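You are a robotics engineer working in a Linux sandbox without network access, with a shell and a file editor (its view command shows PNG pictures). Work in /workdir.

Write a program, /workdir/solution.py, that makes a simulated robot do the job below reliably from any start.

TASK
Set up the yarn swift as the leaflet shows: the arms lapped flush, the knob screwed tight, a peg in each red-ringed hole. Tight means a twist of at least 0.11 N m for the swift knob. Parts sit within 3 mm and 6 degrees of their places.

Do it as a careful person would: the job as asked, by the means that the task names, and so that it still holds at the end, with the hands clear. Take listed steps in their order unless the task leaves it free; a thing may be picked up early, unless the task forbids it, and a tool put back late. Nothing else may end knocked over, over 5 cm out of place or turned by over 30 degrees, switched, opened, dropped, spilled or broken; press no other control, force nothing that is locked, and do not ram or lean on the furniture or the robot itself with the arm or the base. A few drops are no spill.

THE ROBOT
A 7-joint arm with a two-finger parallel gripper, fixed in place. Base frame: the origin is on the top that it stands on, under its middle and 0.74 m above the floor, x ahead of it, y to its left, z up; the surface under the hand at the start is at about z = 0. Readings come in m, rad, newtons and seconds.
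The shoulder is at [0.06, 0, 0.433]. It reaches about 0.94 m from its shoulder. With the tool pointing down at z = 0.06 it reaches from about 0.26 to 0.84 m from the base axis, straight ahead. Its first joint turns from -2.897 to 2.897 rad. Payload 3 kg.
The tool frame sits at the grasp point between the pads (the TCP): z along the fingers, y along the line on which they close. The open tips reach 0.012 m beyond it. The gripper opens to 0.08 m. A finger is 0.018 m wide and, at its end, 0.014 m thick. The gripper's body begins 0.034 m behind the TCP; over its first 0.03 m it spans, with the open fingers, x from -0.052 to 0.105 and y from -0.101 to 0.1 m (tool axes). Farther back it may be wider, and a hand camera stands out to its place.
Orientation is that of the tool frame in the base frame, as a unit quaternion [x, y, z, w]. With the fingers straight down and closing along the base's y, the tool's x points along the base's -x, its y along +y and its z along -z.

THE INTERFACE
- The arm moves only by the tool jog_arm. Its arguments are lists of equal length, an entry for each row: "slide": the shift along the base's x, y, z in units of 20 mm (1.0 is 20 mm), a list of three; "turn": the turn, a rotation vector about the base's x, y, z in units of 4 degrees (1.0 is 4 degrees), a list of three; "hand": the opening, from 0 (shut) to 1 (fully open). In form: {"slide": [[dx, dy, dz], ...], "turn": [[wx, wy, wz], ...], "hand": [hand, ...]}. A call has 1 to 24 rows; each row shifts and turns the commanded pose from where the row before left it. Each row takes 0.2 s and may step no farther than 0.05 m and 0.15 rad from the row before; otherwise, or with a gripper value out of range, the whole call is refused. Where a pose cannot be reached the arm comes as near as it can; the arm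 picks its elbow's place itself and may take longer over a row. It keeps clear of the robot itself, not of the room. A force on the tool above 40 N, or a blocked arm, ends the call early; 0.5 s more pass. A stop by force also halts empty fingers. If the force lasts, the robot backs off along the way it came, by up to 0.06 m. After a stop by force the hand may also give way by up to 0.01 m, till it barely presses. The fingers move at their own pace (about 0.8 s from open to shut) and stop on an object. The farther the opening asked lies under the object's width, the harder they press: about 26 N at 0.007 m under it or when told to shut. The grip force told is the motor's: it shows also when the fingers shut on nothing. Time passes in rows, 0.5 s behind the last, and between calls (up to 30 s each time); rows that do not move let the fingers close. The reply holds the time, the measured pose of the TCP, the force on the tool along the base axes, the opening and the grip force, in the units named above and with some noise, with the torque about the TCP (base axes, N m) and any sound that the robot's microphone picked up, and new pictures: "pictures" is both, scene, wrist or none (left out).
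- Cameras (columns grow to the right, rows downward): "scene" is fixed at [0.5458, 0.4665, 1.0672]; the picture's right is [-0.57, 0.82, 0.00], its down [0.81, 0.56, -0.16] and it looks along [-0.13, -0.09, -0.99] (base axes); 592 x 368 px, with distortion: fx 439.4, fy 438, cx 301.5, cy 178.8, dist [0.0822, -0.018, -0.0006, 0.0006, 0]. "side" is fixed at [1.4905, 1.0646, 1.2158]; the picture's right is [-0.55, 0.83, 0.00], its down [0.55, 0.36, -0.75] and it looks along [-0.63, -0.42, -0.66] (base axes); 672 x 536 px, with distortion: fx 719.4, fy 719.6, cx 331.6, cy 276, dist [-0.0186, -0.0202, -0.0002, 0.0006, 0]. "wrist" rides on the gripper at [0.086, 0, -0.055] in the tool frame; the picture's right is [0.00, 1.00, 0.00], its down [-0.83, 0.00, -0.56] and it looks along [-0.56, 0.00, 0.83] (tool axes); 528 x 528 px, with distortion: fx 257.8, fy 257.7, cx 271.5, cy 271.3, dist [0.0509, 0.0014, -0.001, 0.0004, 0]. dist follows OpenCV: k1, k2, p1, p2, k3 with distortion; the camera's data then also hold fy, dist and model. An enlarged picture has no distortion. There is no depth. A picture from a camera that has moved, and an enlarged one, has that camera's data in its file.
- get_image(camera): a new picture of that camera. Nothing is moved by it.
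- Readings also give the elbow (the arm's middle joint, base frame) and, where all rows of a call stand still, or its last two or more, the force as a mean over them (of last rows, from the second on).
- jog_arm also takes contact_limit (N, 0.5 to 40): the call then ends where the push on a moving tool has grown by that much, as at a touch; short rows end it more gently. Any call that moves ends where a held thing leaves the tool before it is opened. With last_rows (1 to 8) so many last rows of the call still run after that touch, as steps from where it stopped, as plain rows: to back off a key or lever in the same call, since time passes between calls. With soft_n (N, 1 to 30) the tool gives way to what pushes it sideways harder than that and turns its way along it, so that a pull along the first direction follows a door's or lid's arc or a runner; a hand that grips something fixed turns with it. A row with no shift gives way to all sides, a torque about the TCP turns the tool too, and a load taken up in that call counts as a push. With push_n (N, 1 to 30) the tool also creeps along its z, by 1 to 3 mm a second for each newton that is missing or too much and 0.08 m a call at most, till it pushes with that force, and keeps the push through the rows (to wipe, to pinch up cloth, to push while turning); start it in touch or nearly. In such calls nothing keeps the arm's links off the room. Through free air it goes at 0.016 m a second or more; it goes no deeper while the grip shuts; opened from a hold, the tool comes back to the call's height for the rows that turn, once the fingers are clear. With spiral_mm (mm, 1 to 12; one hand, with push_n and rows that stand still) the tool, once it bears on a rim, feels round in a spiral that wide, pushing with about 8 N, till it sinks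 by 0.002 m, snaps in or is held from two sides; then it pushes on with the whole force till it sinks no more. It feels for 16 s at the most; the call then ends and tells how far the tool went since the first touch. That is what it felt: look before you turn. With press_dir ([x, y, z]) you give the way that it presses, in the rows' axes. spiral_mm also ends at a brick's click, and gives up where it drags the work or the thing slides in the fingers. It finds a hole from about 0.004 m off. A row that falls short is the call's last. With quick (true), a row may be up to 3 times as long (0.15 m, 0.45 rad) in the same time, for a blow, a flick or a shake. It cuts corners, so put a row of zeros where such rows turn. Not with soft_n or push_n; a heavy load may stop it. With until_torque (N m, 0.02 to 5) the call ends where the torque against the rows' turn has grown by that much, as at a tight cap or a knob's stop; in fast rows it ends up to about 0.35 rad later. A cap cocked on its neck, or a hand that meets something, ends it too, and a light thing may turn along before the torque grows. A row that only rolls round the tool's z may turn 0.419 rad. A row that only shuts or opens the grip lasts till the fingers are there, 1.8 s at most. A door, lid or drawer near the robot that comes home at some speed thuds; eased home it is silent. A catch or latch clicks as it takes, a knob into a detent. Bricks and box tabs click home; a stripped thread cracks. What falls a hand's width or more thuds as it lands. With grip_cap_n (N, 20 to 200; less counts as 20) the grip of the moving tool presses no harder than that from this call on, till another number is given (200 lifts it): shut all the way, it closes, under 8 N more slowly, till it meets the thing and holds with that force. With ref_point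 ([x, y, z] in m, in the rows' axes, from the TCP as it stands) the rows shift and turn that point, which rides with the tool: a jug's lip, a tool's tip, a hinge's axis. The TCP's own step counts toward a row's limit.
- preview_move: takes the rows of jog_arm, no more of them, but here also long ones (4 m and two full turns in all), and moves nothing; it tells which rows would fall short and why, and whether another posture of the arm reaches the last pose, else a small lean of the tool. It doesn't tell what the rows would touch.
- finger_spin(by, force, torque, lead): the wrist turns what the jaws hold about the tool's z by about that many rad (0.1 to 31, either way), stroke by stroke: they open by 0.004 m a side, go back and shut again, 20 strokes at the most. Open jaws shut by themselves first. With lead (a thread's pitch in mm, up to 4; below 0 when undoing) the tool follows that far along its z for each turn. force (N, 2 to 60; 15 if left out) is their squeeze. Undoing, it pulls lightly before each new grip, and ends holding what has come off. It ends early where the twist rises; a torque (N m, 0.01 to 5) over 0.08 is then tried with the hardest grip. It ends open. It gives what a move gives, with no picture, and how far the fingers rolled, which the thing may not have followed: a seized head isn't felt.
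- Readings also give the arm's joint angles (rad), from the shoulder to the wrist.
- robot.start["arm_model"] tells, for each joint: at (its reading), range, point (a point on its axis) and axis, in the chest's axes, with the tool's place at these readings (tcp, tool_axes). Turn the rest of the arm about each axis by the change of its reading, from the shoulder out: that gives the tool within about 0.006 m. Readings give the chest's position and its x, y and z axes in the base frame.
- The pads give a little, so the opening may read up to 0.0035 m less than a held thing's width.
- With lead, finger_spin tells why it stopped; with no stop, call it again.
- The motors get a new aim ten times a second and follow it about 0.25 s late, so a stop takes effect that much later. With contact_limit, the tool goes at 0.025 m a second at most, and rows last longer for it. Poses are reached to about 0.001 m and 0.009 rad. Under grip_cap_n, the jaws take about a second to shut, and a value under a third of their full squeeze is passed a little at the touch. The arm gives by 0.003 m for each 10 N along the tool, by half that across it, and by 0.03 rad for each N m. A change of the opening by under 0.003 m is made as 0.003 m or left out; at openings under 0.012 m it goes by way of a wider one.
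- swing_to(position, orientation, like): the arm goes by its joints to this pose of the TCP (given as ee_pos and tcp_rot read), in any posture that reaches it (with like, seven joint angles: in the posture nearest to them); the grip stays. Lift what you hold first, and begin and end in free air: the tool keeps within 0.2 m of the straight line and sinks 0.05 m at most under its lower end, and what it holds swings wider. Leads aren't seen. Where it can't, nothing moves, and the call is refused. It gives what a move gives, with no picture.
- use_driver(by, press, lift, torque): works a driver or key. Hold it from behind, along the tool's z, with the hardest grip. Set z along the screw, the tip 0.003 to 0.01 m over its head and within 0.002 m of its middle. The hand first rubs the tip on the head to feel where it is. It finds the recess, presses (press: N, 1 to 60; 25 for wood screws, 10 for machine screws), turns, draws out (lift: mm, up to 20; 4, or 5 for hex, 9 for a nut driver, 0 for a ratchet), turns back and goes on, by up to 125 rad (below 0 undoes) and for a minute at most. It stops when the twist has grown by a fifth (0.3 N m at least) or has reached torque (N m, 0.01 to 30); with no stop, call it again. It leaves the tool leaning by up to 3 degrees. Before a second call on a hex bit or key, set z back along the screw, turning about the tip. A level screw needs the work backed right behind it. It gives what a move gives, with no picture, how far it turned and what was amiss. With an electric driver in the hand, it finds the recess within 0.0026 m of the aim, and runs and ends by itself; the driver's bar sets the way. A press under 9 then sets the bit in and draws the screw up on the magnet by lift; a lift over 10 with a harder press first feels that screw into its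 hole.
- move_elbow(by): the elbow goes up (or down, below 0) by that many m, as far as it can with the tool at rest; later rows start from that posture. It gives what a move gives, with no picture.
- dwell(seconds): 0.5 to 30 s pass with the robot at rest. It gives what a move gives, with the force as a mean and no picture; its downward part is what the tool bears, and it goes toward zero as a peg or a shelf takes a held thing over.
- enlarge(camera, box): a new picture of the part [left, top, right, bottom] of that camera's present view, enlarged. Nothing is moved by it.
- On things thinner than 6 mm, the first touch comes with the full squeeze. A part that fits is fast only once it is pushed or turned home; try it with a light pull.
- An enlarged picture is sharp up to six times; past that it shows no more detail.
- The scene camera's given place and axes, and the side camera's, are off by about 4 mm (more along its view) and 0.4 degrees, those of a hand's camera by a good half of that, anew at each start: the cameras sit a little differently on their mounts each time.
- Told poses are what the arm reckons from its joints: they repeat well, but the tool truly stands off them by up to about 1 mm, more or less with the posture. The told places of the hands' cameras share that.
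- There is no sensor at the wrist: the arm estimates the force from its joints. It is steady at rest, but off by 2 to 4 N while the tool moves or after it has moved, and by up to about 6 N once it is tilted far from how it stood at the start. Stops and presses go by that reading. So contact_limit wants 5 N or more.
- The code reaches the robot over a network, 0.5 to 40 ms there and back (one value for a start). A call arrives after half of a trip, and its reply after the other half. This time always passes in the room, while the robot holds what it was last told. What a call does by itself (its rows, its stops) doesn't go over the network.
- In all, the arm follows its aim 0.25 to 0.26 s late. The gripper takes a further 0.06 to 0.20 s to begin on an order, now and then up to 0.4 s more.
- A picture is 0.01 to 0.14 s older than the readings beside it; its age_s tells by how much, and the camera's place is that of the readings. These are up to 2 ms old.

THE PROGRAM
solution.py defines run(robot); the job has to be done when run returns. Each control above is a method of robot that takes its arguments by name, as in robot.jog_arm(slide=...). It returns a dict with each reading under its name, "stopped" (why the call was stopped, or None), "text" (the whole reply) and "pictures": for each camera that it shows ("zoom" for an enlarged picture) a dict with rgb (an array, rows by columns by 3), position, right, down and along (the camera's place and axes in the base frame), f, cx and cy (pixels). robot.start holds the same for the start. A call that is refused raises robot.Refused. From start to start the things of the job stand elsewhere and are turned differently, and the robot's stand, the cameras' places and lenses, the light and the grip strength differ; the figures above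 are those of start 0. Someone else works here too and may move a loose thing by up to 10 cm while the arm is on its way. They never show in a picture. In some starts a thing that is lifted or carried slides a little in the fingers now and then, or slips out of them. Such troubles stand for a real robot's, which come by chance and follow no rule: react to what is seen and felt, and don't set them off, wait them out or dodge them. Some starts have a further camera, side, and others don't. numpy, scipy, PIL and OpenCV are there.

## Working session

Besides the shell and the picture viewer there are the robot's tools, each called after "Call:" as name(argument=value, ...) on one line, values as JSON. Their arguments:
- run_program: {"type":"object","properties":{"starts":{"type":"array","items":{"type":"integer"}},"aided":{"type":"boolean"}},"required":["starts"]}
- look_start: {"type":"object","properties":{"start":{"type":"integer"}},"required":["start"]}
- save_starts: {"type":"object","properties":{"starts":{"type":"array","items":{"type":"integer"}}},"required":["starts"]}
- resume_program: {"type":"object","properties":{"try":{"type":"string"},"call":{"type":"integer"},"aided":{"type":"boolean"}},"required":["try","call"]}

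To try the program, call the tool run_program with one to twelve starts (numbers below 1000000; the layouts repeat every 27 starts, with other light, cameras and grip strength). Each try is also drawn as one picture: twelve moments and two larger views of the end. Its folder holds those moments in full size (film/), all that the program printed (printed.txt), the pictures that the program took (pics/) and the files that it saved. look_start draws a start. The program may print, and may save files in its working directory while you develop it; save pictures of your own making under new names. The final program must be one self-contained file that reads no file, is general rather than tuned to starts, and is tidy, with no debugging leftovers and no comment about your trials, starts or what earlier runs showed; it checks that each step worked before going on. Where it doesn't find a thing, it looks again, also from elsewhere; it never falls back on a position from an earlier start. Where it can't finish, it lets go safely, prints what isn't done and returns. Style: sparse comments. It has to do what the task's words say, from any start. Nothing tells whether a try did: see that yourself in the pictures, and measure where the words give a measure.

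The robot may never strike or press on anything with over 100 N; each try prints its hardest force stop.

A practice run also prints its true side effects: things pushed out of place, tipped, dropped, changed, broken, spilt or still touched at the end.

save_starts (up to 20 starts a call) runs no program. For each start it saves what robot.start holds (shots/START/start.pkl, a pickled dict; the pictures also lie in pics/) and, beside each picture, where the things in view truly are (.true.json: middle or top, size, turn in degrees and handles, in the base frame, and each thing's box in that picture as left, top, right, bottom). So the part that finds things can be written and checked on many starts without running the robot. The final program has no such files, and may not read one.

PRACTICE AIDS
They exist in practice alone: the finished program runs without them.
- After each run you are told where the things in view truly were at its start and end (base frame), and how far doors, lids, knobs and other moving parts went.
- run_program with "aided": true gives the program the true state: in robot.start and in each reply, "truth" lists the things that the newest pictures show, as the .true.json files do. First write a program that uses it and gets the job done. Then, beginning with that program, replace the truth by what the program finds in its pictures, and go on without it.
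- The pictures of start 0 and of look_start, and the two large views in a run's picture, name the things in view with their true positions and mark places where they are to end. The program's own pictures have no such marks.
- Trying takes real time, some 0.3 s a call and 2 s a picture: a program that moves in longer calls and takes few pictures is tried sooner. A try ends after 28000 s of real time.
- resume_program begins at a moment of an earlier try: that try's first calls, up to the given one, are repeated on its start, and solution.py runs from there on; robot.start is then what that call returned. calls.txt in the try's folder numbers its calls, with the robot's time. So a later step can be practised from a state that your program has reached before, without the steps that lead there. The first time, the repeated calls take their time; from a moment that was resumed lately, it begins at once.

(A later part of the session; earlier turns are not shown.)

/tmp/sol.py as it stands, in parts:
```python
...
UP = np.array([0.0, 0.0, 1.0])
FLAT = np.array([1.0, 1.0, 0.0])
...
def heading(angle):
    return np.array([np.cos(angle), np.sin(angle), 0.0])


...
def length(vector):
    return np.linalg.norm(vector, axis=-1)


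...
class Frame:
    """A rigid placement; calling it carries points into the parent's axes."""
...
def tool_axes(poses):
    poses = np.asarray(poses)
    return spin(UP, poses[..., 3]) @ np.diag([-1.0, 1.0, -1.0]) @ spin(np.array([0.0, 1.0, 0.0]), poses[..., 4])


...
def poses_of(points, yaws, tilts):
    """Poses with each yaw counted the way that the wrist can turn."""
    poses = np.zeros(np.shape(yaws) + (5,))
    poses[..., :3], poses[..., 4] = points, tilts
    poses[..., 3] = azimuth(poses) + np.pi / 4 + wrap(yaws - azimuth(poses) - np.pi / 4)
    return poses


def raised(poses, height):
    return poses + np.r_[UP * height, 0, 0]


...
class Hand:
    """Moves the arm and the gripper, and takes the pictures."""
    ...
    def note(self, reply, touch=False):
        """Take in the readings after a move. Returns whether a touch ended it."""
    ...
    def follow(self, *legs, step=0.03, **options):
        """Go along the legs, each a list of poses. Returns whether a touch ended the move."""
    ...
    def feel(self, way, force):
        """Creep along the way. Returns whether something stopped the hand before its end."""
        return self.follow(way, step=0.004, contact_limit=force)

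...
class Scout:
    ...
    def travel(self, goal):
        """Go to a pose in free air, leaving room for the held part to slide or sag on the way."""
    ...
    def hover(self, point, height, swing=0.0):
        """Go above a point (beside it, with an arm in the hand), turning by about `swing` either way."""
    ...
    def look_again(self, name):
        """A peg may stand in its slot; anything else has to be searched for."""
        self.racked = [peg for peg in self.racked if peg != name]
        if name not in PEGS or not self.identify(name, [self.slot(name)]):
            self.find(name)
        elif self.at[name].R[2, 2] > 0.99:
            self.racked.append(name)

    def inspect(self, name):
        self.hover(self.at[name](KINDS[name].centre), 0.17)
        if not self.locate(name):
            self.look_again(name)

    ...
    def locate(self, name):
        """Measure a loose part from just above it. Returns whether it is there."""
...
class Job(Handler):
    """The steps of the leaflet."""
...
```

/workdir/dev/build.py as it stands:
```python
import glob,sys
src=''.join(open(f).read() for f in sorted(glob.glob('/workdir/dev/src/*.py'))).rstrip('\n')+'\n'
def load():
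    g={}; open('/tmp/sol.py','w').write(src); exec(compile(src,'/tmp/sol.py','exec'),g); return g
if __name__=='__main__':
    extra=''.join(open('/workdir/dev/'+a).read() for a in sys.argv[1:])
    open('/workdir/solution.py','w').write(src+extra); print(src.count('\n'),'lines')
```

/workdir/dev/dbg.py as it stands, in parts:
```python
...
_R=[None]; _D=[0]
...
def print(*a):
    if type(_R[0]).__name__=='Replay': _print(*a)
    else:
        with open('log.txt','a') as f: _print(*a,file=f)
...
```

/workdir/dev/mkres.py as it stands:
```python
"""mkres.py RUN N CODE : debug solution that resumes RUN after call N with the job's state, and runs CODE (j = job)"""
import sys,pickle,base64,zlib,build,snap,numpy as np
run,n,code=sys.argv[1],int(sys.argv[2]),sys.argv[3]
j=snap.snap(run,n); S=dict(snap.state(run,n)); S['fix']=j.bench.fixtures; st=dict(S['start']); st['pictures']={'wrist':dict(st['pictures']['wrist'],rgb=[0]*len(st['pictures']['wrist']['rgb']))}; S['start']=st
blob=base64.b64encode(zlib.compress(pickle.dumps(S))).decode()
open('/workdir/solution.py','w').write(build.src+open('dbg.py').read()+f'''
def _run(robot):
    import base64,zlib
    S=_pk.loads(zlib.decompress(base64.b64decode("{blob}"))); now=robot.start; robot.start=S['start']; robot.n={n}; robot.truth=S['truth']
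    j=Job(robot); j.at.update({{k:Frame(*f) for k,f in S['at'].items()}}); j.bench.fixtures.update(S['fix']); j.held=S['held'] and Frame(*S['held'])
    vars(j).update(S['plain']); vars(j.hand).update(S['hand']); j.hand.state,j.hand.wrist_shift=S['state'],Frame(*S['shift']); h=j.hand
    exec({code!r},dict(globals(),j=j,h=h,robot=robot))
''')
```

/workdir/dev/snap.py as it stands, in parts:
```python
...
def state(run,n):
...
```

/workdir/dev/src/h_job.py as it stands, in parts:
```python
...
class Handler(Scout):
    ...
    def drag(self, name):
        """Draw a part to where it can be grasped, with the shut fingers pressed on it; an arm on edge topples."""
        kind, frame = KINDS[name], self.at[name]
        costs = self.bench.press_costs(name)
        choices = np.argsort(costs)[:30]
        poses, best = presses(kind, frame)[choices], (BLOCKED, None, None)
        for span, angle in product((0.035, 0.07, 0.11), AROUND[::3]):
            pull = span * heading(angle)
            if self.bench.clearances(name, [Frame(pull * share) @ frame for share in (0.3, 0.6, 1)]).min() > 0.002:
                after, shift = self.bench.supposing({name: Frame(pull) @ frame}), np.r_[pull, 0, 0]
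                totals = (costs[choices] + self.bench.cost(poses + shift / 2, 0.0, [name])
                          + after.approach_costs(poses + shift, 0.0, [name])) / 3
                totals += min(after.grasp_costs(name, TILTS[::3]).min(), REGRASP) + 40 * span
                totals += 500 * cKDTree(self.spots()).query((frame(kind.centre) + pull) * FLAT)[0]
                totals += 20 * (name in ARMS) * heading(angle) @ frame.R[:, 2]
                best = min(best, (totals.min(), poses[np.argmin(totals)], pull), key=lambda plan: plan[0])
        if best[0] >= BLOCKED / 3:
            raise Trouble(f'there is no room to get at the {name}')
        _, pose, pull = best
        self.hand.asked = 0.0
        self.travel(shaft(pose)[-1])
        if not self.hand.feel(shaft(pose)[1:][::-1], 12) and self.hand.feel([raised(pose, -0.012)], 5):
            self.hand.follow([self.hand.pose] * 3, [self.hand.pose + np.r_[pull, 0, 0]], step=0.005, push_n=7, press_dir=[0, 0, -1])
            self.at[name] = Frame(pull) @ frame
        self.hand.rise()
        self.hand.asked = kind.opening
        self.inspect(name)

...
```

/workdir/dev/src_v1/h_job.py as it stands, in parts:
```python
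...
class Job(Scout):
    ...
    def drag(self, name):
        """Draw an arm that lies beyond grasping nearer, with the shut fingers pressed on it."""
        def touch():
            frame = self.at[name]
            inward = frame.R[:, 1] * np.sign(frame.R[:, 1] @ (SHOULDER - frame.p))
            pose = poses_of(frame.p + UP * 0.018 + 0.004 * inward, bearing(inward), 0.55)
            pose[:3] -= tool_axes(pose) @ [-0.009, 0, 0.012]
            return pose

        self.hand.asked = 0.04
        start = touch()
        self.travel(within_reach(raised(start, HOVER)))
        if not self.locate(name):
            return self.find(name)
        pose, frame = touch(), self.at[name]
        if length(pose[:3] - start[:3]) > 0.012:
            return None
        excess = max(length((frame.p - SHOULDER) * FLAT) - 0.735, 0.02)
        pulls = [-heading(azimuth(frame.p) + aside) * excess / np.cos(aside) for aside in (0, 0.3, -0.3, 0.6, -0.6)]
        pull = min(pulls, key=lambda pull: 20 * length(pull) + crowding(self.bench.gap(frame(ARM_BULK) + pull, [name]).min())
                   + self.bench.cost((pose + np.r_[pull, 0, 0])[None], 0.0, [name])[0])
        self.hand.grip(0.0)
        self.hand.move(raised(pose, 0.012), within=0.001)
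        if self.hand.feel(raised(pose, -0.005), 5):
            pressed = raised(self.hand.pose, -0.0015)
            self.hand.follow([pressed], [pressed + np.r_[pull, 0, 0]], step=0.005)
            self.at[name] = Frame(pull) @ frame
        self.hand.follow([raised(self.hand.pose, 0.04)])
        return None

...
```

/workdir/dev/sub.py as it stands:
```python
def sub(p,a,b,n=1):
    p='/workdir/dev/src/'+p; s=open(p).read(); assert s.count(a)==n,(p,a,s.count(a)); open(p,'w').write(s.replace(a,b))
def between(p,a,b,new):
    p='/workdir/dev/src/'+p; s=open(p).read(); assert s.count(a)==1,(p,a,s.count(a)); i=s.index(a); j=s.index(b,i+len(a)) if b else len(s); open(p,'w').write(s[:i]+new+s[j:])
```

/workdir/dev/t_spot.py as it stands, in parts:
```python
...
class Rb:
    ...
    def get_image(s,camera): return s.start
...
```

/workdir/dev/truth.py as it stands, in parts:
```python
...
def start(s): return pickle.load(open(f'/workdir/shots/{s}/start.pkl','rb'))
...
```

```bash
cd /workdir/dev; cat > e.txt <<'E'
def tru(key,p):
    T=[t for t in robot.get_image(camera='wrist')['truth'] if key in t['name']]
    t=min(T,key=lambda t:length(np.array(t['centre'])-p)); return np.array(t['centre']),t['yaw'],t['tilt']
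def trial(key,p,off,yaw,tilt,pull,mode,step=0.005):
    c,y,t=tru(key,p); top={'arm':.018,'knob':.0274}[key]
    pose=poses_of(c*FLAT+UP*top+off*heading(np.radians(y)),np.array(yaw),tilt); ax=tool_axes(pose); pose[:3]+=0.009*np.sign(tilt)*ax[:,0]-0.012*ax[:,2]
    h.asked=0.0; j.travel(raised(pose,.05)); h.feel([raised(pose,-.012)],5); p0=h.pose; err=''
    try:
        if mode>2: h.follow([p0]*1,[p0],[p0],step=step,push_n=mode); h.follow([h.pose+np.r_[pull,0,0]],step=step,push_n=mode)
        else: a=raised(p0,-mode*1e-3); h.follow([a],[a+np.r_[pull,0,0]],step=step)
    except Mishap as m: err='STOP'
    p1=h.pose; F=h.state['wrist_force']; h.follow([raised(h.pose,.05)],step=.01); d,y2,t2=tru(key,p)
    print('TRIAL',key,off,yaw,tilt,mode,step,'z',round(p0[2]-pose[2],4),'tool',np.round((p1-p0)[:3]*1e3),'part',np.round((d-c)*1e3),y2-y,t2,F,err)
P=np.array([.265,-.192,0]); A=heading(np.radians(-33))*.025; B=heading(np.radians(57))*.025
j.hover(P,.17)
trial('arm',P,0.03,-0.57,0.0,B,1.2); trial('arm',P,0.03,-0.57,0.3,-B,1.2); trial('arm',P,0.03,-0.57,0.3,A,1.2); trial('arm',P,0.03,-0.57,0.0,A,8); trial('arm',P,0.03,-0.57,0.3,A,8); trial('arm',P,0.0,-0.57,0.0,A,1.2,0.002);trial('arm',P,0.0,-0.57,0.3,-A,1.2)
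P=np.array([.717,.17,0]); j.hover(P,.17); A=heading(-.8)*.025
trial('knob',P,0,-.8,0.0,A,1.2); trial('knob',P,0,-.8,0.0,-A,1.2); trial('knob',P,0,-.8,0.2,A,1.2); trial('knob',P,0,-.8,0.0,-A,8)
E
python3 mkres.py 028_start1 133 "$(cat e.txt)"
```

```text
(no output)
```

Call:
resume_program(try="028_start1", call=133, aided=true)

```text
start 1: the program ran to its end; ended at 223 s after 31 calls; force stops 2, the hardest at 40 N; side effects: none; picture: runs/031_start1/film.png
truly, at the start (base frame, m): swift foot middle [0.563, 0.069, 0.041], turned -87.0 degrees; thrust ring middle [0.653, 0.329, 0.005], turned 136.0 degrees; swift arm middle [0.346, -0.088, 0.009], turned 123.0 degrees; swift arm middle [0.265, -0.192, 0.009], turned 147.0 degrees; yarn peg middle [0.631, 0.207, 0.057], turned 45.0 degrees; yarn peg middle [0.663, 0.239, 0.057], turned 45.0 degrees; yarn peg middle [0.695, 0.271, 0.057], turned 45.0 degrees; yarn peg middle [0.726, 0.303, 0.057], turned 45.0 degrees; swift knob middle [0.717, 0.17, 0.014], turned 177.0 degrees
truly, at the end (base frame, m): 
ValueError('min() iterable argument is empty')
```

```bash
cd /workdir/runs; d=$(ls -d 0*_start1 | tail -1); grep -a "TRIAL\|Error\|Trouble\|Mishap" $d/log.txt | cut -c1-200
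```

```text
TRIAL arm 0.03 -0.57 0.0 1.2 0.005 z 0.0123 tool [14. 20. -0.] part [0. 0. 0.] 0.0 180 [-2.1, -1.4, -0.7] 
TRIAL arm 0.03 -0.57 0.3 1.2 0.005 z 0.0005 tool [-5. -7.  0.] part [-1.  0.  0.] 0.0 180 [2.3, -0.3, -1.1] STOP
TRIAL arm 0.03 -0.57 0.3 1.2 0.005 z 0.0183 tool [ 21. -14.  -2.] part [0. 0. 0.] 0.0 180 [-2.3, -0.3, -1.0] 
ValueError: min() iterable argument is empty
```

```bash
cd /workdir/runs; cut -c1-230 031_start1/log.txt | head -40; cat 031_start1/calls.txt | tail -34 | cut -c1-120
```

```text
   #140 t190.2 jog_arm [0.2396, -0.1754, 0.0423] F [0.1, -0.1, -0.1] op 0.0 None ["out of reach, approached as far as the arm can: row 11 (row 11: the arm would meet the robot's body; short by 0.004 m an"]  [-0.778, 0.672, -0.002,
TRIAL arm 0.03 -0.57 0.0 1.2 0.005 z 0.0123 tool [14. 20. -0.] part [0. 0. 0.] 0.0 180 [-2.1, -1.4, -0.7] 
   #146 t200.8 jog_arm [0.2356, -0.1733, 0.0326] F [0.6, 0.0, -1.1] op 0.0 stopped in row 15: the force on the tool passed its limit at 40 N (the readings are from a []  
   #147 t202.4 jog_arm [0.2307, -0.1802, 0.0327] F [2.3, -0.3, -1.1] op 0.0 stopped in row 6: the force on the tool passed its limit at 40 N (the readings are from af []  
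TRIAL arm 0.03 -0.57 0.3 1.2 0.005 z 0.0005 tool [-5. -7.  0.] part [-1.  0.  0.] 0.0 180 [2.3, -0.3, -1.1] STOP
   #152 t208.8 jog_arm [0.2347, -0.1723, 0.0504] F [-0.7, -2.0, -3.3] op 0.0 stopped in row 10: the force on the tool changed by as much as was asked; the commanded po []  
TRIAL arm 0.03 -0.57 0.3 1.2 0.005 z 0.0183 tool [ 21. -14.  -2.] part [0. 0. 0.] 0.0 180 [-2.3, -0.3, -1.0] 
   #158 t218.7 jog_arm [0.239, -0.1762, 0.0422] F [-0.7, 0.2, 1.2] op 0.0 None ["out of reach, approached as far as the arm can: row 11 (row 11: the arm would meet the robot's body; short by 0.004 m an"]  [-1.175, 0.749, 0.468, 2.
   #159 t219.4 jog_arm [0.239, -0.1764, 0.0423] F [-0.5, 0.2, 1.2] op 0.0 None ["out of reach, approached as far as the arm can: row 1 (row 1: the arm would meet the robot's body; short by 0.0 m and 0."]  [-1.175, 0.749, 0.468, 2.
^^^^^^^^^^^^^^^^^^^^^^^^^^^^^^^^^^^^^^^^^^^^^^^^^^^^^^^^^^^^^^^^^^^^^^^^^^^^^^^^^^^^^^^^^^^^^^^^^^^^^^^^^^^^^^^^^^^^^^^^^^^^^^^^^^^^^^^^^^^^^^^^^^^^^^^^^^^^^^^^^^^^^^^^^^^^^^^^^^^^^^^^^^^^^^^^^^^^^^^^^^^^^^^^^^^^^^^^^^^^^^^^^^^^^^
  File "<string>", line 16, in <module>
  File "<string>", line 12, in trial
  File "<string>", line 3, in tru
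ValueError: min() iterable argument is empty

[('yarn peg', [0.631, 0.207, 0.057], 0), ('yarn peg', [0.663, 0.239, 0.057], 0), ('yarn peg', [0.695, 0.271, 0.057], 0), ('yarn peg', [0.726, 0.303, 0.057], 0), ('thrust ring', [0.563, 0.069, 0.045], 0), ('swift arm', [0.563, 0.06
calls 164 t 223.4 cpu 1
131 179.0 s dwell
132 179.0 s get_image
133 179.2 s enlarge
134 181.7 s jog_arm
135 181.7 s get_image
136 183.0 s jog_arm
137 184.3 s swing_to
138 185.8 s swing_to
139 187.4 s jog_arm
140 190.2 s jog_arm
141 192.7 s jog_arm
142 194.8 s jog_arm
143 194.8 s get_image
144 194.8 s get_image
145 197.5 s jog_arm
146 200.8 s jog_arm
147 202.4 s jog_arm
148 204.3 s jog_arm
149 204.3 s get_image
150 204.3 s get_image
151 206.3 s jog_arm
152 208.8 s jog_arm
153 211.2 s jog_arm
154 213.1 s jog_arm
155 213.1 s get_image
156 213.1 s get_image
157 216.0 s jog_arm
158 218.7 s jog_arm
159 219.4 s jog_arm
160 221.3 s jog_arm
161 223.4 s jog_arm
162 223.4 s get_image
163 223.4 s get_image
164 223.5 s get_image
```

View /workdir/runs/031_start1/film.png

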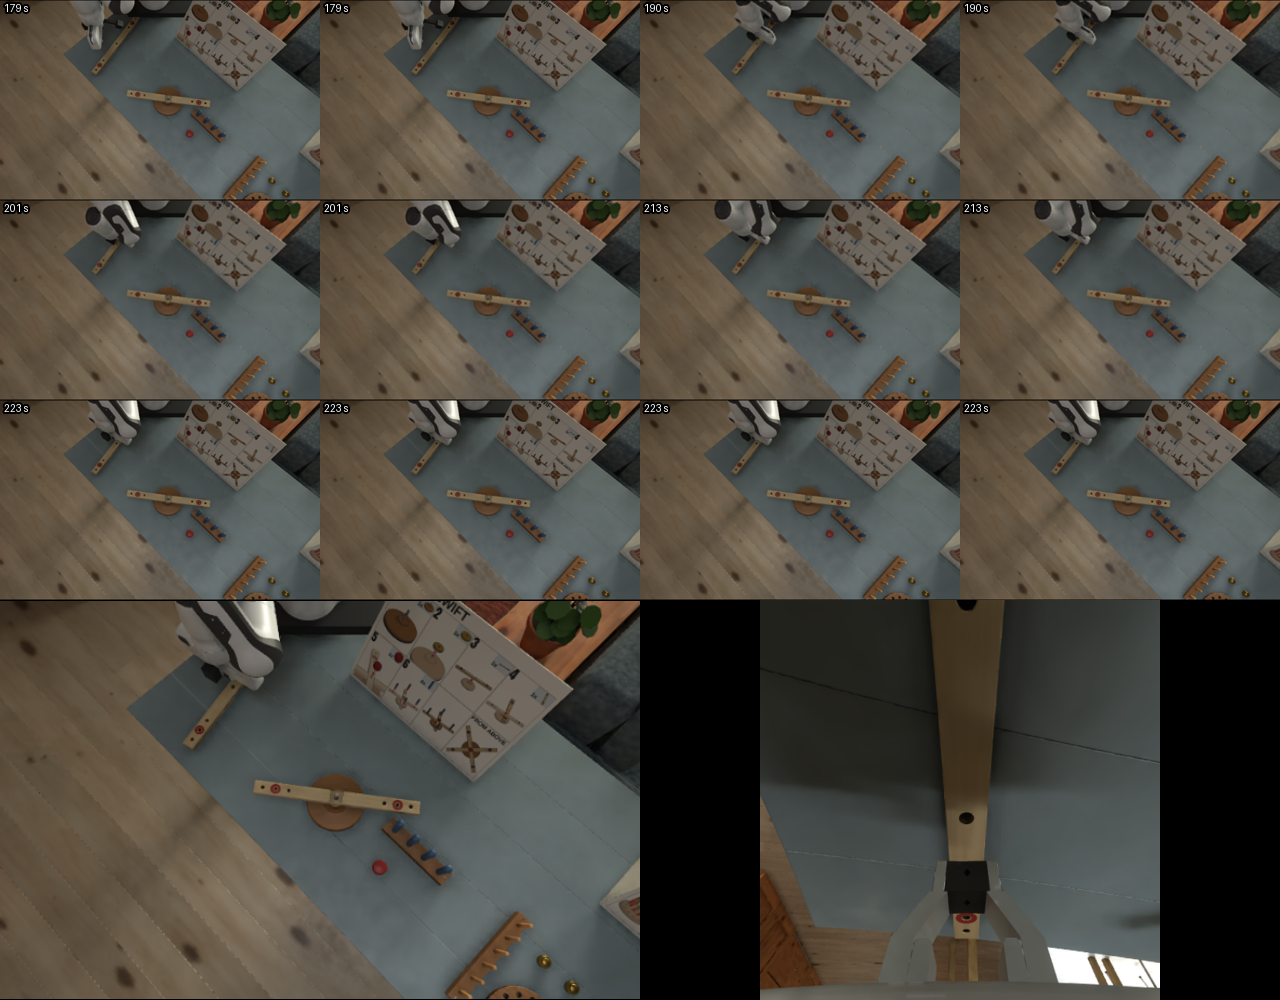

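```bash
cd /workdir/dev; python3 - <<'E'
s=open('e.txt').read()
s=s[:s.index("P=np.array([.265")]+"""
P=np.array([.717,.17,0]); j.hover(P,.17); A=heading(-.8)*.025
trial('knob',P,0,-.8,0.0,A,1.2); trial('knob',P,0,-.8,0.0,-A,1.2); trial('knob',P,0,-.8,0.2,A,1.2); trial('knob',P,0,-.8,0.0,-A,8)
P=np.array([.265,-.192,0]); A=heading(np.radians(-33))*.025; B=heading(np.radians(57))*.025
j.hover(P,.17)
trial('arm',P,-0.06,-0.57,0.0,A,1.2); trial('arm',P,-0.06,-0.57,0.3,A,1.2); trial('arm',P,-0.06,-0.57,0.0,A,8); trial('arm',P,-0.06,-0.57,0.3,A,8); trial('arm',P,0.0,-0.57,0.3,A,1.2);trial('arm',P,0.0,-0.57,0.0,A,1.2,0.002)
"""
s=s.replace("T=[t for t in robot.get_image(camera='wrist')['truth'] if key in t['name']]","T=[t for c in ('wrist','side') for t in robot.get_image(camera=c).get('truth') or [] if key in t['name']]")
open('e.txt','w').write(s)
E
python3 mkres.py 028_start1 133 "$(cat e.txt)"
```

```text
(no output)
```

Call:
resume_program(try="028_start1", call=133, aided=true)

```text
start 1: the program ran to its end; ended at 255 s after 63 calls; force stops 0; side effects: none; picture: runs/032_start1/film.png
truly, at the start (base frame, m): swift foot middle [0.563, 0.069, 0.041], turned -87.0 degrees; thrust ring middle [0.653, 0.329, 0.005], turned 136.0 degrees; swift arm middle [0.346, -0.088, 0.009], turned 123.0 degrees; swift arm middle [0.265, -0.192, 0.009], turned 147.0 degrees; yarn peg middle [0.631, 0.207, 0.057], turned 45.0 degrees; yarn peg middle [0.663, 0.239, 0.057], turned 45.0 degrees; yarn peg middle [0.695, 0.271, 0.057], turned 45.0 degrees; yarn peg middle [0.726, 0.303, 0.057], turned 45.0 degrees; swift knob middle [0.717, 0.17, 0.014], turned 177.0 degrees
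truly, at the end (base frame, m): 
ValueError('min() iterable argument is empty')
```

```bash
cd /workdir/runs; d=$(ls -d 0*_start1 | tail -1); grep -a "TRIAL\|Error\|Trouble\|Mishap\|passed\|reach" $d/log.txt | cut -c1-200
```

```text
TRIAL knob 0 -0.8 0.0 1.2 0.005 z 0.0162 tool [ 17. -19.  -1.] part [0. 0. 0.] 0.0 0 [-0.4, 0.6, -0.9] 
TRIAL knob 0 -0.8 0.0 1.2 0.005 z 0.0161 tool [-18.  18.  -1.] part [0. 0. 0.] 0.0 0 [-0.2, -0.9, -1.6] 
TRIAL knob 0 -0.8 0.2 1.2 0.005 z -0.0004 tool [ 18. -18.  -1.] part [1. 0. 0.] 2.0 0 [0.9, -2.0, -0.6] 
TRIAL knob 0 -0.8 0.0 8 0.005 z 0.0163 tool [-18.  17. -12.] part [0. 0. 0.] 0.0 0 [0.7, -2.2, 0.1] 
ValueError: min() iterable argument is empty
```

```bash
cd /workdir/dev; cat > e.txt <<'E'
def trial(name,off,yaw,tilt,pull,mode,step=0.005):
    f=j.at[name]; top={'upper arm':.018,'knob':.0274}[name]
    pose=poses_of(f((off,0,0))*FLAT+UP*top,np.array(yaw),tilt); ax=tool_axes(pose); pose[:3]+=0.009*np.sign(tilt)*ax[:,0]-0.012*ax[:,2]
    h.asked=0.0; j.travel(raised(pose,.05)); h.follow([raised(pose,.01)]); h.feel([raised(pose,-.012)],5); p0=h.pose; err=''
    try:
        if mode>3: h.follow([p0]*1,[p0],[p0],[p0],step=step,push_n=mode); h.follow([h.pose+np.r_[pull,0,0]],step=step,push_n=mode)
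        else: a=raised(p0,-mode*1e-3); h.follow([a],[a+np.r_[pull,0,0]],step=step)
    except Mishap as m: err='STOP'
    p1=h.pose; F=h.state['wrist_force']; h.follow([raised(h.pose,.05)],step=.01); h.asked=.05; j.hover(f.p,.15); j.locate(name) or j.look_again(name); g=j.at[name]
    print('TRIAL',name,off,yaw,tilt,mode,step,'z',round(p0[2]-pose[2],4),'tool',np.round((p1-p0)[:3]*1e3),'part',np.round((g.p-f.p)*1e3),F,err)
A=heading(-.8)*.02; j.inspect('knob')
for k,(t,m) in enumerate(((0,1.2),(0,3),(0.2,3),(0,8),(0.2,8),(0,15))): trial('knob',0,2.3,t,A*(1-2*(k%2)),m)
A=heading(np.radians(-33))*.015
for t,m in ((0,1.2),(0.3,1.2),(0,8),(0.3,8)): trial('upper arm',-0.07,-0.57,t,A,m)
trial('upper arm',0.0,-0.57,0.3,A,1.2)
E
python3 mkres.py 028_start1 133 "$(cat e.txt)"
```

```text
(no output)
```

Call:
resume_program(try="028_start1", call=133)

```text
start 1: the program ran to its end; ended at 363 s after 119 calls; force stops 5, the hardest at 40 N; side effects: none; picture: runs/033_start1/film.png
truly, at the start (base frame, m): swift foot middle [0.563, 0.069, 0.041], turned -87.0 degrees; thrust ring middle [0.653, 0.329, 0.005], turned 136.0 degrees; swift arm middle [0.346, -0.088, 0.009], turned 123.0 degrees; swift arm middle [0.265, -0.192, 0.009], turned 147.0 degrees; yarn peg middle [0.631, 0.207, 0.057], turned 45.0 degrees; yarn peg middle [0.663, 0.239, 0.057], turned 45.0 degrees; yarn peg middle [0.695, 0.271, 0.057], turned 45.0 degrees; yarn peg middle [0.726, 0.303, 0.057], turned 45.0 degrees; swift knob middle [0.717, 0.17, 0.014], turned 177.0 degrees
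truly, at the end (base frame, m): swift foot middle [0.563, 0.069, 0.041], turned -87.0 degrees; thrust ring middle [0.563, 0.069, 0.045], turned 126.0 degrees; swift arm middle [0.563, 0.069, 0.058], turned 83.0 degrees; swift arm middle [0.295, -0.213, 0.009], turned 147.0 degrees; yarn peg middle [0.631, 0.207, 0.057], turned 45.0 degrees; yarn peg middle [0.663, 0.239, 0.057], turned 45.0 degrees; yarn peg middle [0.695, 0.271, 0.057], turned 45.0 degrees; yarn peg middle [0.726, 0.303, 0.057], turned 45.0 degrees; swift knob middle [0.704, 0.197, 0.014], turned -177.0 degrees
```

```bash
cd /workdir/runs; d=$(ls -d 0*_start1 | tail -1); grep -a "TRIAL\|Error\|Trouble\|Mishap\|passed\|reach" $d/log.txt | cut -c1-200
```

```text
   #152 t207.0 jog_arm [0.7243, 0.1634, 0.0392] F [-1.9, -1.0, 0.6] op 0.0 stopped in row 6: the force on the tool passed its limit at 40 N (the readings are from af []  
TRIAL knob 0 2.3 0 1.2 0.005 z -0.0001 tool [ 7. -6. -0.] part [ 3. -1.  0.] [-1.9, -1.0, 0.6] STOP
TRIAL knob 0 2.3 0 3 0.005 z -0.0003 tool [-13.  14.   0.] part [-8. 11.  0.] [2.9, -4.5, 4.3] 
TRIAL knob 0 2.3 0.2 3 0.005 z -0.0002 tool [ 15. -15.   0.] part [ 2. -1.  0.] [-0.9, -3.5, 5.2] 
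   #177 t248.0 jog_arm [0.7082, 0.1869, 0.0391] F [2.0, -0.9, -1.1] op 0.01 stopped in row 5: the force on the tool passed its limit at 40 N (the readings are from af []  
TRIAL knob 0 2.3 0 8 0.005 z -0.0004 tool [-6.  8.  0.] part [-7.  9.  0.] [2.0, -0.9, -1.1] STOP
TRIAL knob 0 2.3 0.2 8 0.005 z -0.0001 tool [ 16. -17.  -2.] part [ 1. -0.  0.] [2.2, -1.4, 5.2] 
   #195 t278.0 jog_arm [0.7041, 0.1973, 0.0391] F [-1.4, -1.0, -0.9] op 0.0001 stopped in row 6: the force on the tool passed its limit at 40 N (the readings are from af []  
TRIAL knob 0 2.3 0 15 0.005 z -0.0003 tool [-5.  9.  0.] part [-5. 10.  0.] [-1.4, -1.0, -0.9] STOP
   #209 t297.2 jog_arm [0.3343, -0.2364, 0.031] F [-1.1, -0.6, -2.8] op 0.0016 stopped in row 7: the force on the tool passed its limit at 40 N (the readings are from af []  
TRIAL upper arm -0.07 -0.57 0 1.2 0.005 z 0.0002 tool [10. -7.  1.] part [ 2. -1.  0.] [-1.1, -0.6, -2.8] STOP
TRIAL upper arm -0.07 -0.57 0.3 1.2 0.005 z 0.0002 tool [12. -8. -0.] part [ 5. -3.  0.] [-1.1, 3.4, 2.2] 
TRIAL upper arm -0.07 -0.57 0 8 0.005 z 0.0003 tool [13. -9.  0.] part [10. -7.  0.] [-2.1, 0.0, 7.7] 
   #238 t343.1 jog_arm [0.348, -0.2463, 0.0323] F [-1.2, 0.8, -0.9] op 0.0 stopped in row 6: the force on the tool passed its limit at 40 N (the readings are from af []  
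TRIAL upper arm -0.07 -0.57 0.3 8 0.005 z 0.0002 tool [12. -8.  0.] part [11. -7.  0.] [-1.2, 0.8, -0.9] STOP
TRIAL upper arm 0.0 -0.57 0.3 1.2 0.005 z 0.0002 tool [12. -8. -0.] part [ 4. -3.  0.] [-2.3, 1.5, 6.1] 
```

```bash
cd /workdir/dev; cat > p.py <<'E'
from sub import *
sub('h_job.py',"""            self.hand.follow([self.hand.pose] * 3, [self.hand.pose + np.r_[pull, 0, 0]], step=0.005, push_n=7, press_dir=[0, 0, -1])
            self.at[name] = Frame(pull) @ frame
""","""            pressed = raised(self.hand.pose, -0.0015)
            self.hand.follow([pressed], [pressed + np.r_[pull, 0, 0]], step=0.005, contact_limit=35)
            self.at[name] = Frame((self.hand.pose - pressed)[:3] * FLAT) @ frame
""")
E
python3 p.py; python3 st.py 017 018 019 020 021 022 023 028 | grep -o "^0[0-9_a-z]*\||[a-z 0-9]*#[0-9]* [^|]*DROP#[0-9]*\[[^]]*\]" | grep -B1 DROP | grep -v "^--" | cut -c1-150 | sed 's/#[0-9]* .*DROP/ DROP/' | paste -sd' ' | fold -w 220
```

```text
017_start1 |upper arm DROP#133[0.3073, -0.2221, 0.2597] 018_start9 |peg 3 DROP#326[0.3306, 0.1259, 0.1698] 022_start1 |knob DROP#179[0.7168, 0.1704, 0.0933] 022_start10 |upper arm DROP#132[0.394, -0.0548, 0.1699] 022_sta
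rt3 |lower arm DROP#99[0.3316, -0.1651, 0.0705] |lower arm DROP#140[0.3895, -0.2008, 0.0744] 022_start8 |ring DROP#67[0.2375, -0.264, 0.1396] 023_start21 |lower arm DROP#101[0.6823, -0.1715, 0.0664] |knob DROP#225[0.3021
, -0.0332, 0.0772] 023_start23 |ring DROP#62[0.3809, 0.3274, 0.1397] 023_start34 |upper arm DROP#143[0.8155, 0.239, 0.1069] 023_start5 |lower arm DROP#89[0.4391, 0.4666, 0.1402] 028_start11 |ring DROP#64[0.6691, 0.0143, 
0.057] |upper arm DROP#185[0.2782, -0.2981, 0.077] 028_start21 |upper arm DROP#189[0.7215, -0.3907, 0.0687]
```

```bash
cd /workdir/dev; cat > x_drop.py <<'E'

# ---- forced drops
_SALT,_ODDS=1,{'ring':.3,'lower arm':.5,'upper arm':.5,'knob':.7,'peg':.35}
_arm=[None]; _done=set(); _rng=[None]
_shut=Job.shut_on
def _sh(s,name):
    r=_shut(s,name)
    if _rng[0] is None: _rng[0]=np.random.default_rng([_SALT,int(abs(s.hand.robot.start['pictures']['scene']['position'][0])*1e5)])
    if r and name not in _done:
        _done.add(name)
        if _rng[0].random()<_ODDS.get(name,_ODDS['peg']): _arm[0]=int(_rng[0].choice([0,0,0,1,1,2]))
    return r
Job.shut_on=_sh
_jog=Hand.jog
def _jg(s,poses,**o):
    if _arm[0] is not None and s.width and not o:
        if _arm[0]<=0:
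            _arm[0]=None; k=int(_rng[0].integers(len(poses)//4+1,len(poses)+1)); _jog(s,poses[:k])
            print(f'   #{_R[0].n} t0 forced {np.round(s.pose[:3],3).tolist()} left the tool')
            z=[[0,0,0]]; s.robot.jog_arm(slide=z*2,turn=z*2,hand=[(s.width+.007)/.08]*2)
            return s.note(s.robot.jog_arm(slide=z*4,turn=z*4,hand=[0]*4))
        _arm[0]-=1
    return _jog(s,poses,**o)
Hand.jog=_jg
E
python3 build.py dbg.py x_drop.py
```

```text
1696 lines
```

Call:
run_program(starts=[1,17,38,30,3,4,5,8,9,10,13,21], aided=true)

```text
start 1: the program ran to its end; ended at 865 s after 511 calls; force stops 0; side effects: none; picture: runs/034_start1/film.png
truly, at the start (base frame, m): swift foot middle [0.563, 0.069, 0.041], turned -87.0 degrees; thrust ring middle [0.653, 0.329, 0.005], turned 136.0 degrees; swift arm middle [0.346, -0.088, 0.009], turned 123.0 degrees; swift arm middle [0.265, -0.192, 0.009], turned 147.0 degrees; yarn peg middle [0.631, 0.207, 0.057], turned 45.0 degrees; yarn peg middle [0.663, 0.239, 0.057], turned 45.0 degrees; yarn peg middle [0.695, 0.271, 0.057], turned 45.0 degrees; yarn peg middle [0.726, 0.303, 0.057], turned 45.0 degrees; swift knob middle [0.717, 0.17, 0.014], turned 177.0 degrees
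truly, at the end (base frame, m): swift foot middle [0.562, 0.069, 0.041], turned -88.0 degrees; thrust ring middle [0.563, 0.07, 0.045], turned 125.0 degrees; swift arm middle [0.562, 0.07, 0.058], turned 166.0 degrees; swift arm middle [0.562, 0.07, 0.058], turned 76.0 degrees; yarn peg middle [0.529, -0.066, 0.1], turned 131.0 degrees; yarn peg middle [0.596, 0.206, 0.1], turned 31.0 degrees; yarn peg middle [0.426, 0.103, 0.1], turned -29.0 degrees; yarn peg middle [0.698, 0.037, 0.1], turned 5.0 degrees; swift knob middle [0.562, 0.069, 0.082], turned 177.0 degrees

start 17: the program ran to its end; ended at 770 s after 443 calls; force stops 0; side effects: none; picture: runs/034_start17/film.png
truly, at the start (base frame, m): 
truly, at the end (base frame, m): swift foot middle [0.631, -0.003, 0.041], turned -138.0 degrees; thrust ring middle [0.631, -0.002, 0.045], turned 125.0 degrees; swift arm middle [0.631, -0.002, 0.058], turned -158.0 degrees; swift arm middle [0.631, -0.003, 0.058], turned -67.0 degrees; yarn peg middle [0.501, -0.056, 0.1], turned 29.0 degrees; yarn peg middle [0.76, 0.051, 0.1], turned 28.0 degrees; yarn peg middle [0.685, -0.132, 0.1], turned 108.0 degrees; yarn peg middle [0.577, 0.127, 0.1], turned 137.0 degrees; swift knob middle [0.631, -0.003, 0.082], turned -160.0 degrees

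start 38: the program ran to its end; ended at 961 s after 569 calls; force stops 0; side effects: none; picture: runs/034_start38/film.png
truly, at the start (base frame, m): swift foot middle [0.364, -0.175, 0.041], turned 112.0 degrees; thrust ring middle [0.67, 0.014, 0.005], turned 3.0 degrees; swift arm middle [0.144, -0.276, 0.009], turned -38.0 degrees; swift arm middle [0.255, -0.273, 0.009], turned 133.0 degrees; yarn peg middle [0.631, 0.136, 0.057], turned 45.0 degrees; yarn peg middle [0.663, 0.168, 0.057], turned 45.0 degrees; yarn peg middle [0.695, 0.2, 0.057], turned 45.0 degrees; yarn peg middle [0.726, 0.232, 0.057], turned 45.0 degrees; swift knob middle [0.816, 0.115, 0.014], turned 17.0 degrees; leaflet middle [0.333, 0.276, 0.133], turned 54.0 degrees; lantern cane middle [0.838, 0.393, 0.047], turned 45.0 degrees; lantern cane middle [0.865, 0.366, 0.047], turned 45.0 degrees
truly, at the end (base frame, m): swift foot middle [0.364, -0.175, 0.041], turned 112.0 degrees; thrust ring middle [0.363, -0.174, 0.045], turned 13.0 degrees; swift arm middle [0.364, -0.175, 0.058], turned -45.0 degrees; swift arm middle [0.364, -0.175, 0.058], turned -135.0 degrees; yarn peg middle [0.462, -0.274, 0.1], turned 149.0 degrees; yarn peg middle [0.265, -0.075, 0.1], turned 137.0 degrees; yarn peg middle [0.463, -0.076, 0.1], turned 40.0 degrees; yarn peg middle [0.264, -0.273, 0.1], turned 50.0 degrees; swift knob middle [0.364, -0.175, 0.082], turned 5.0 degrees

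start 30: the program ran to its end; ended at 1317 s after 846 calls; force stops 0; side effects: none; picture: runs/034_start30/film.png
truly, at the start (base frame, m): swift foot middle [0.484, 0.024, 0.041], turned 153.0 degrees; thrust ring middle [0.696, 0.033, 0.005], turned -50.0 degrees; swift arm middle [0.36, -0.183, 0.009], turned -31.0 degrees; swift arm middle [0.225, -0.25, 0.009], turned 140.0 degrees; yarn peg middle [0.631, 0.136, 0.057], turned 45.0 degrees; yarn peg middle [0.663, 0.168, 0.057], turned 45.0 degrees; yarn peg middle [0.695, 0.2, 0.057], turned 45.0 degrees; yarn peg middle [0.726, 0.232, 0.057], turned 45.0 degrees; swift knob middle [0.689, -0.063, 0.014], turned 159.0 degrees; leaflet middle [0.323, 0.266, 0.133], turned 56.0 degrees; potted geranium middle [0.113, 0.537, 0.11], turned -45.0 degrees
truly, at the end (base frame, m): swift foot middle [0.484, 0.025, 0.041], turned 148.0 degrees; thrust ring middle [0.484, 0.025, 0.045], turned -48.0 degrees; swift arm middle [0.485, 0.024, 0.058], turned -70.0 degrees; swift arm middle [0.485, 0.024, 0.058], turned -158.0 degrees; yarn peg middle [0.665, 0.092, 0.019], turned 9.0 degrees; yarn peg middle [0.533, -0.107, 0.1], turned 116.0 degrees; yarn peg middle [0.615, 0.076, 0.1], turned 47.0 degrees; yarn peg middle [0.436, 0.156, 0.1], turned -85.0 degrees; swift knob middle [0.484, 0.025, 0.082], turned 146.0 degrees
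Trouble('the peg 1 is nowhere to be seen')

start 3: the program ran to its end; ended at 814 s after 466 calls; force stops 0; side effects: none; picture: runs/034_start3/film.png
truly, at the start (base frame, m): swift foot middle [0.484, 0.024, 0.041], turned 153.0 degrees; thrust ring middle [0.696, 0.033, 0.005], turned -50.0 degrees; swift arm middle [0.36, -0.183, 0.009], turned -31.0 degrees; swift arm middle [0.225, -0.25, 0.009], turned 140.0 degrees; yarn peg middle [0.631, 0.136, 0.057], turned 45.0 degrees; yarn peg middle [0.663, 0.168, 0.057], turned 45.0 degrees; yarn peg middle [0.695, 0.2, 0.057], turned 45.0 degrees; yarn peg middle [0.727, 0.232, 0.057], turned 45.0 degrees; swift knob middle [0.689, -0.064, 0.014], turned 159.0 degrees; leaflet middle [0.323, 0.265, 0.133], turned 56.0 degrees
truly, at the end (base frame, m): swift foot middle [0.483, 0.023, 0.041], turned 153.0 degrees; thrust ring middle [0.483, 0.024, 0.045], turned -50.0 degrees; swift arm middle [0.483, 0.023, 0.058], turned -83.0 degrees; swift arm middle [0.483, 0.023, 0.058], turned -173.0 degrees; yarn peg middle [0.5, -0.116, 0.1], turned 102.0 degrees; yarn peg middle [0.466, 0.162, 0.1], turned 92.0 degrees; yarn peg middle [0.344, 0.005, 0.1], turned 42.0 degrees; yarn peg middle [0.622, 0.04, 0.1], turned 2.0 degrees; swift knob middle [0.483, 0.023, 0.082], turned 152.0 degrees; leaflet middle [0.323, 0.265, 0.133], turned 56.0 degrees

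start 4: the program ran to its end; ended at 1007 s after 616 calls; force stops 0; side effects: none; picture: runs/034_start4/film.png
truly, at the start (base frame, m): swift foot middle [0.359, 0.358, 0.041], turned -89.0 degrees; thrust ring middle [0.347, 0.195, 0.005], turned -3.0 degrees; swift arm middle [0.63, 0.322, 0.009], turned 63.0 degrees; swift arm middle [0.818, 0.332, 0.009], turned -83.0 degrees; yarn peg middle [0.207, 0.3, 0.057], turned 180.0 degrees; yarn peg middle [0.162, 0.3, 0.057], turned 180.0 degrees; yarn peg middle [0.117, 0.3, 0.057], turned 180.0 degrees; yarn peg middle [0.072, 0.3, 0.057], turned 180.0 degrees; swift knob middle [0.406, 0.501, 0.014], turned -88.0 degrees; lantern cane middle [-0.12, 0.455, 0.047], turned 180.0 degrees; lantern cane middle [-0.12, 0.417, 0.047], turned 180.0 degrees; lantern cane middle [-0.12, 0.379, 0.047], turned 180.0 degrees; lantern cane middle [-0.12, 0.341, 0.047], turned 180.0 degrees; lantern cane middle [-0.12, 0.303, 0.047], turned 180.0 degrees; lantern cane middle [-0.12, 0.265, 0.047], turned 180.0 degrees
truly, at the end (base frame, m): swift foot middle [0.359, 0.358, 0.041], turned -89.0 degrees; thrust ring middle [0.36, 0.358, 0.045], turned 27.0 degrees; swift arm middle [0.359, 0.358, 0.058], turned 72.0 degrees; swift arm middle [0.359, 0.358, 0.058], turned -17.0 degrees; yarn peg middle [0.314, 0.226, 0.1], turned -108.0 degrees; yarn peg middle [0.165, 0.308, 0.072], turned -178.0 degrees; yarn peg middle [0.117, 0.3, 0.057], turned 180.0 degrees; yarn peg middle [0.072, 0.3, 0.057], turned 180.0 degrees; swift knob middle [0.359, 0.358, 0.082], turned -94.0 degrees; carved bird middle [0.295, -0.802, 0.002], turned 112.0 degrees; potted geranium middle [0.29, -0.35, 0.11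], turned 90.0 degrees
Trouble('the peg 3 is nowhere to be seen')

start 5: the program ran to its end; ended at 831 s after 467 calls; force stops 0; side effects: none; picture: runs/034_start5/film.png
truly, at the start (base frame, m): 
truly, at the end (base frame, m): swift foot middle [0.456, 0.257, 0.041], turned -51.0 degrees; thrust ring middle [0.457, 0.257, 0.045], turned 166.0 degrees; swift arm middle [0.456, 0.256, 0.058], turned -135.0 degrees; swift arm middle [0.456, 0.257, 0.058], turned -46.0 degrees; yarn peg middle [0.356, 0.158, 0.1], turned -147.0 degrees; yarn peg middle [0.556, 0.355, 0.1], turned -166.0 degrees; yarn peg middle [0.554, 0.157, 0.1], turned -89.0 degrees; yarn peg middle [0.358, 0.357, 0.1], turned -154.0 degrees; swift knob middle [0.456, 0.257, 0.082], turned 149.0 degrees; leaflet middle [0.442, 0.025, 0.133], turned 176.0 degrees

start 8: the program ran to its end; ended at 1440 s after 918 calls; force stops 0; side effects: none; picture: runs/034_start8/film.png
truly, at the start (base frame, m): swift foot middle [0.414, -0.325, 0.041], turned 50.0 degrees; thrust ring middle [0.222, -0.241, 0.005], turned 48.0 degrees; swift arm middle [0.331, -0.572, 0.009], turned 17.0 degrees; swift arm middle [0.317, -0.696, 0.009], turned 175.0 degrees; yarn peg middle [0.3, -0.107, 0.057], turned 90.0 degrees; yarn peg middle [0.3, -0.062, 0.057], turned 90.0 degrees; yarn peg middle [0.3, -0.017, 0.057], turned 90.0 degrees; yarn peg middle [0.3, 0.028, 0.057], turned 90.0 degrees; swift knob middle [0.252, 0.082, 0.014], turned -42.0 degrees; lantern cane middle [0.455, 0.22, 0.047], turned 90.0 degrees; lantern cane middle [0.417, 0.22, 0.047], turned 90.0 degrees; lantern cane middle [0.379, 0.22, 0.047], turned 90.0 degrees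; lantern cane middle [0.303, 0.22, 0.047], turned 90.0 degrees; lantern cane middle [0.265, 0.22, 0.047], turned 90.0 degrees; lantern ring middle [0.42, 0.35, 0.007], turned 90.0 degrees; knurled nut middle [0.28, 0.31, 0.009], turned 90.0 degrees
truly, at the end (base frame, m): swift foot middle [0.414, -0.325, 0.041], turned 50.0 degrees; thrust ring middle [0.414, -0.326, 0.045], turned 37.0 degrees; swift arm middle [0.414, -0.324, 0.058], turned 47.0 degrees; swift arm middle [0.414, -0.324, 0.058], turned -42.0 degrees; yarn peg middle [0.51, -0.223, 0.1], turned -146.0 degrees; yarn peg middle [0.318, -0.426, 0.1], turned -152.0 degrees; yarn peg middle [0.359, -0.022, 0.048], turned 93.0 degrees; yarn peg middle [0.309, -0.231, 0.1], turned -28.0 degrees; swift knob middle [0.414, -0.325, 0.082], turned -50.0 degrees; leaflet middle [-0.018, -0.451, 0.133], turned 94.0 degrees
Trouble('the peg 3 is nowhere to be seen')

start 9: the program ran to its end; ended at 954 s after 585 calls; force stops 0; side effects: none; picture: runs/034_start9/film.png
truly, at the start (base frame, m): 
truly, at the end (base frame, m): swift foot middle [0.482, -0.075, 0.041], turned 93.0 degrees; thrust ring middle [0.483, -0.075, 0.045], turned 61.0 degrees; swift arm middle [0.482, -0.075, 0.058], turned 41.0 degrees; swift arm middle [0.482, -0.075, 0.058], turned -48.0 degrees; yarn peg middle [0.365, 0.044, 0.023], turned 129.0 degrees; yarn peg middle [0.292, 0.062, 0.057], turned 135.0 degrees; yarn peg middle [0.26, 0.094, 0.057], turned 135.0 degrees; yarn peg middle [0.228, 0.125, 0.057], turned 135.0 degrees; swift knob middle [0.482, -0.075, 0.082], turned 164.0 degrees; potted geranium middle [-0.078, -0.488, 0.11], turned 45.0 degrees; leaflet middle [0.346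, -0.38, 0.133], turned 139.0 degrees
Trouble('the peg 1 is nowhere to be seen')

start 10: the program ran to its end; ended at 818 s after 477 calls; force stops 0; side effects: none; picture: runs/034_start10/film.png
truly, at the start (base frame, m): 
truly, at the end (base frame, m): swift foot middle [0.384, 0.291, 0.041], turned 176.0 degrees; thrust ring middle [0.384, 0.291, 0.045], turned 50.0 degrees; swift arm middle [0.384, 0.29, 0.058], turned 150.0 degrees; swift arm middle [0.384, 0.291, 0.058], turned -120.0 degrees; yarn peg middle [0.505, 0.22, 0.1], turned 144.0 degrees; yarn peg middle [0.263, 0.36, 0.1], turned 151.0 degrees; yarn peg middle [0.454, 0.412, 0.1], turned 60.0 degrees; yarn peg middle [0.314, 0.169, 0.1], turned 90.0 degrees; swift knob middle [0.384, 0.291, 0.082], turned 166.0 degrees; leaflet middle [0.116, 0.393, 0.133], turned 100.0 degrees

start 13: the program ran to its end; ended at 954 s after 559 calls; force stops 0; side effects: none; picture: runs/034_start13/film.png
truly, at the start (base frame, m): swift foot middle [0.439, -0.394, 0.041], turned 131.0 degrees; thrust ring middle [0.282, -0.1, 0.005], turned -110.0 degrees; swift arm middle [0.38, -0.657, 0.009], turned -16.0 degrees; swift arm middle [0.273, -0.797, 0.009], turned -176.0 degrees; yarn peg middle [0.35, -0.257, 0.057], turned 90.0 degrees; yarn peg middle [0.35, -0.212, 0.057], turned 90.0 degrees; yarn peg middle [0.35, -0.167, 0.057], turned 90.0 degrees; yarn peg middle [0.35, -0.122, 0.057], turned 90.0 degrees; swift knob middle [0.469, -0.091, 0.014], turned -160.0 degrees; leaflet middle [0.054, -0.455, 0.133], turned 90.0 degrees
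truly, at the end (base frame, m): swift foot middle [0.383, -0.44, 0.041], turned 132.0 degrees; thrust ring middle [0.383, -0.44, 0.045], turned -102.0 degrees; swift arm middle [0.383, -0.44, 0.058], turned 52.0 degrees; swift arm middle [0.383, -0.44, 0.058], turned 142.0 degrees; yarn peg middle [0.296, -0.549, 0.1], turned 52.0 degrees; yarn peg middle [0.47, -0.33, 0.1], turned 37.0 degrees; yarn peg middle [0.493, -0.526, 0.1], turned 157.0 degrees; yarn peg middle [0.273, -0.353, 0.1], turned 83.0 degrees; swift knob middle [0.383, -0.44, 0.082], turned -164.0 degrees; leaflet middle [0.054, -0.455, 0.133], turned 90.0 degrees

start 21: the program ran to its end; ended at 1129 s after 718 calls; force stops 0; side effects: none; picture: runs/034_start21/film.png
truly, at the start (base frame, m): swift foot middle [0.469, -0.064, 0.041], turned -78.0 degrees; thrust ring middle [0.385, 0.188, 0.005], turned 23.0 degrees; swift arm middle [0.654, -0.19, 0.009], turned 33.0 degrees; swift arm middle [0.747, -0.37, 0.009], turned -141.0 degrees; yarn peg middle [0.359, 0.065, 0.057], turned 135.0 degrees; yarn peg middle [0.327, 0.097, 0.057], turned 135.0 degrees; yarn peg middle [0.295, 0.129, 0.057], turned 135.0 degrees; yarn peg middle [0.263, 0.161, 0.057], turned 135.0 degrees; swift knob middle [0.273, -0.031, 0.014], turned -99.0 degrees
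truly, at the end (base frame, m): swift foot middle [0.469, -0.063, 0.041], turned -81.0 degrees; thrust ring middle [0.47, -0.063, 0.045], turned -18.0 degrees; swift arm middle [0.469, -0.064, 0.058], turned -18.0 degrees; swift arm middle [0.469, -0.064, 0.058], turned -109.0 degrees; yarn peg middle [0.336, -0.022, 0.1], turned 147.0 degrees; yarn peg middle [0.603, -0.106, 0.1], turned 147.0 degrees; yarn peg middle [0.425, -0.197, 0.1], turned 57.0 degrees; yarn peg middle [0.29, 0.181, 0.048], turned 135.0 degrees; swift knob middle [0.469, -0.063, 0.082], turned -104.0 degrees; potted geranium middle [-0.043, -0.453, 0.11], turned 45.0 degrees
Trouble('the peg 4 is nowhere to be seen')
```

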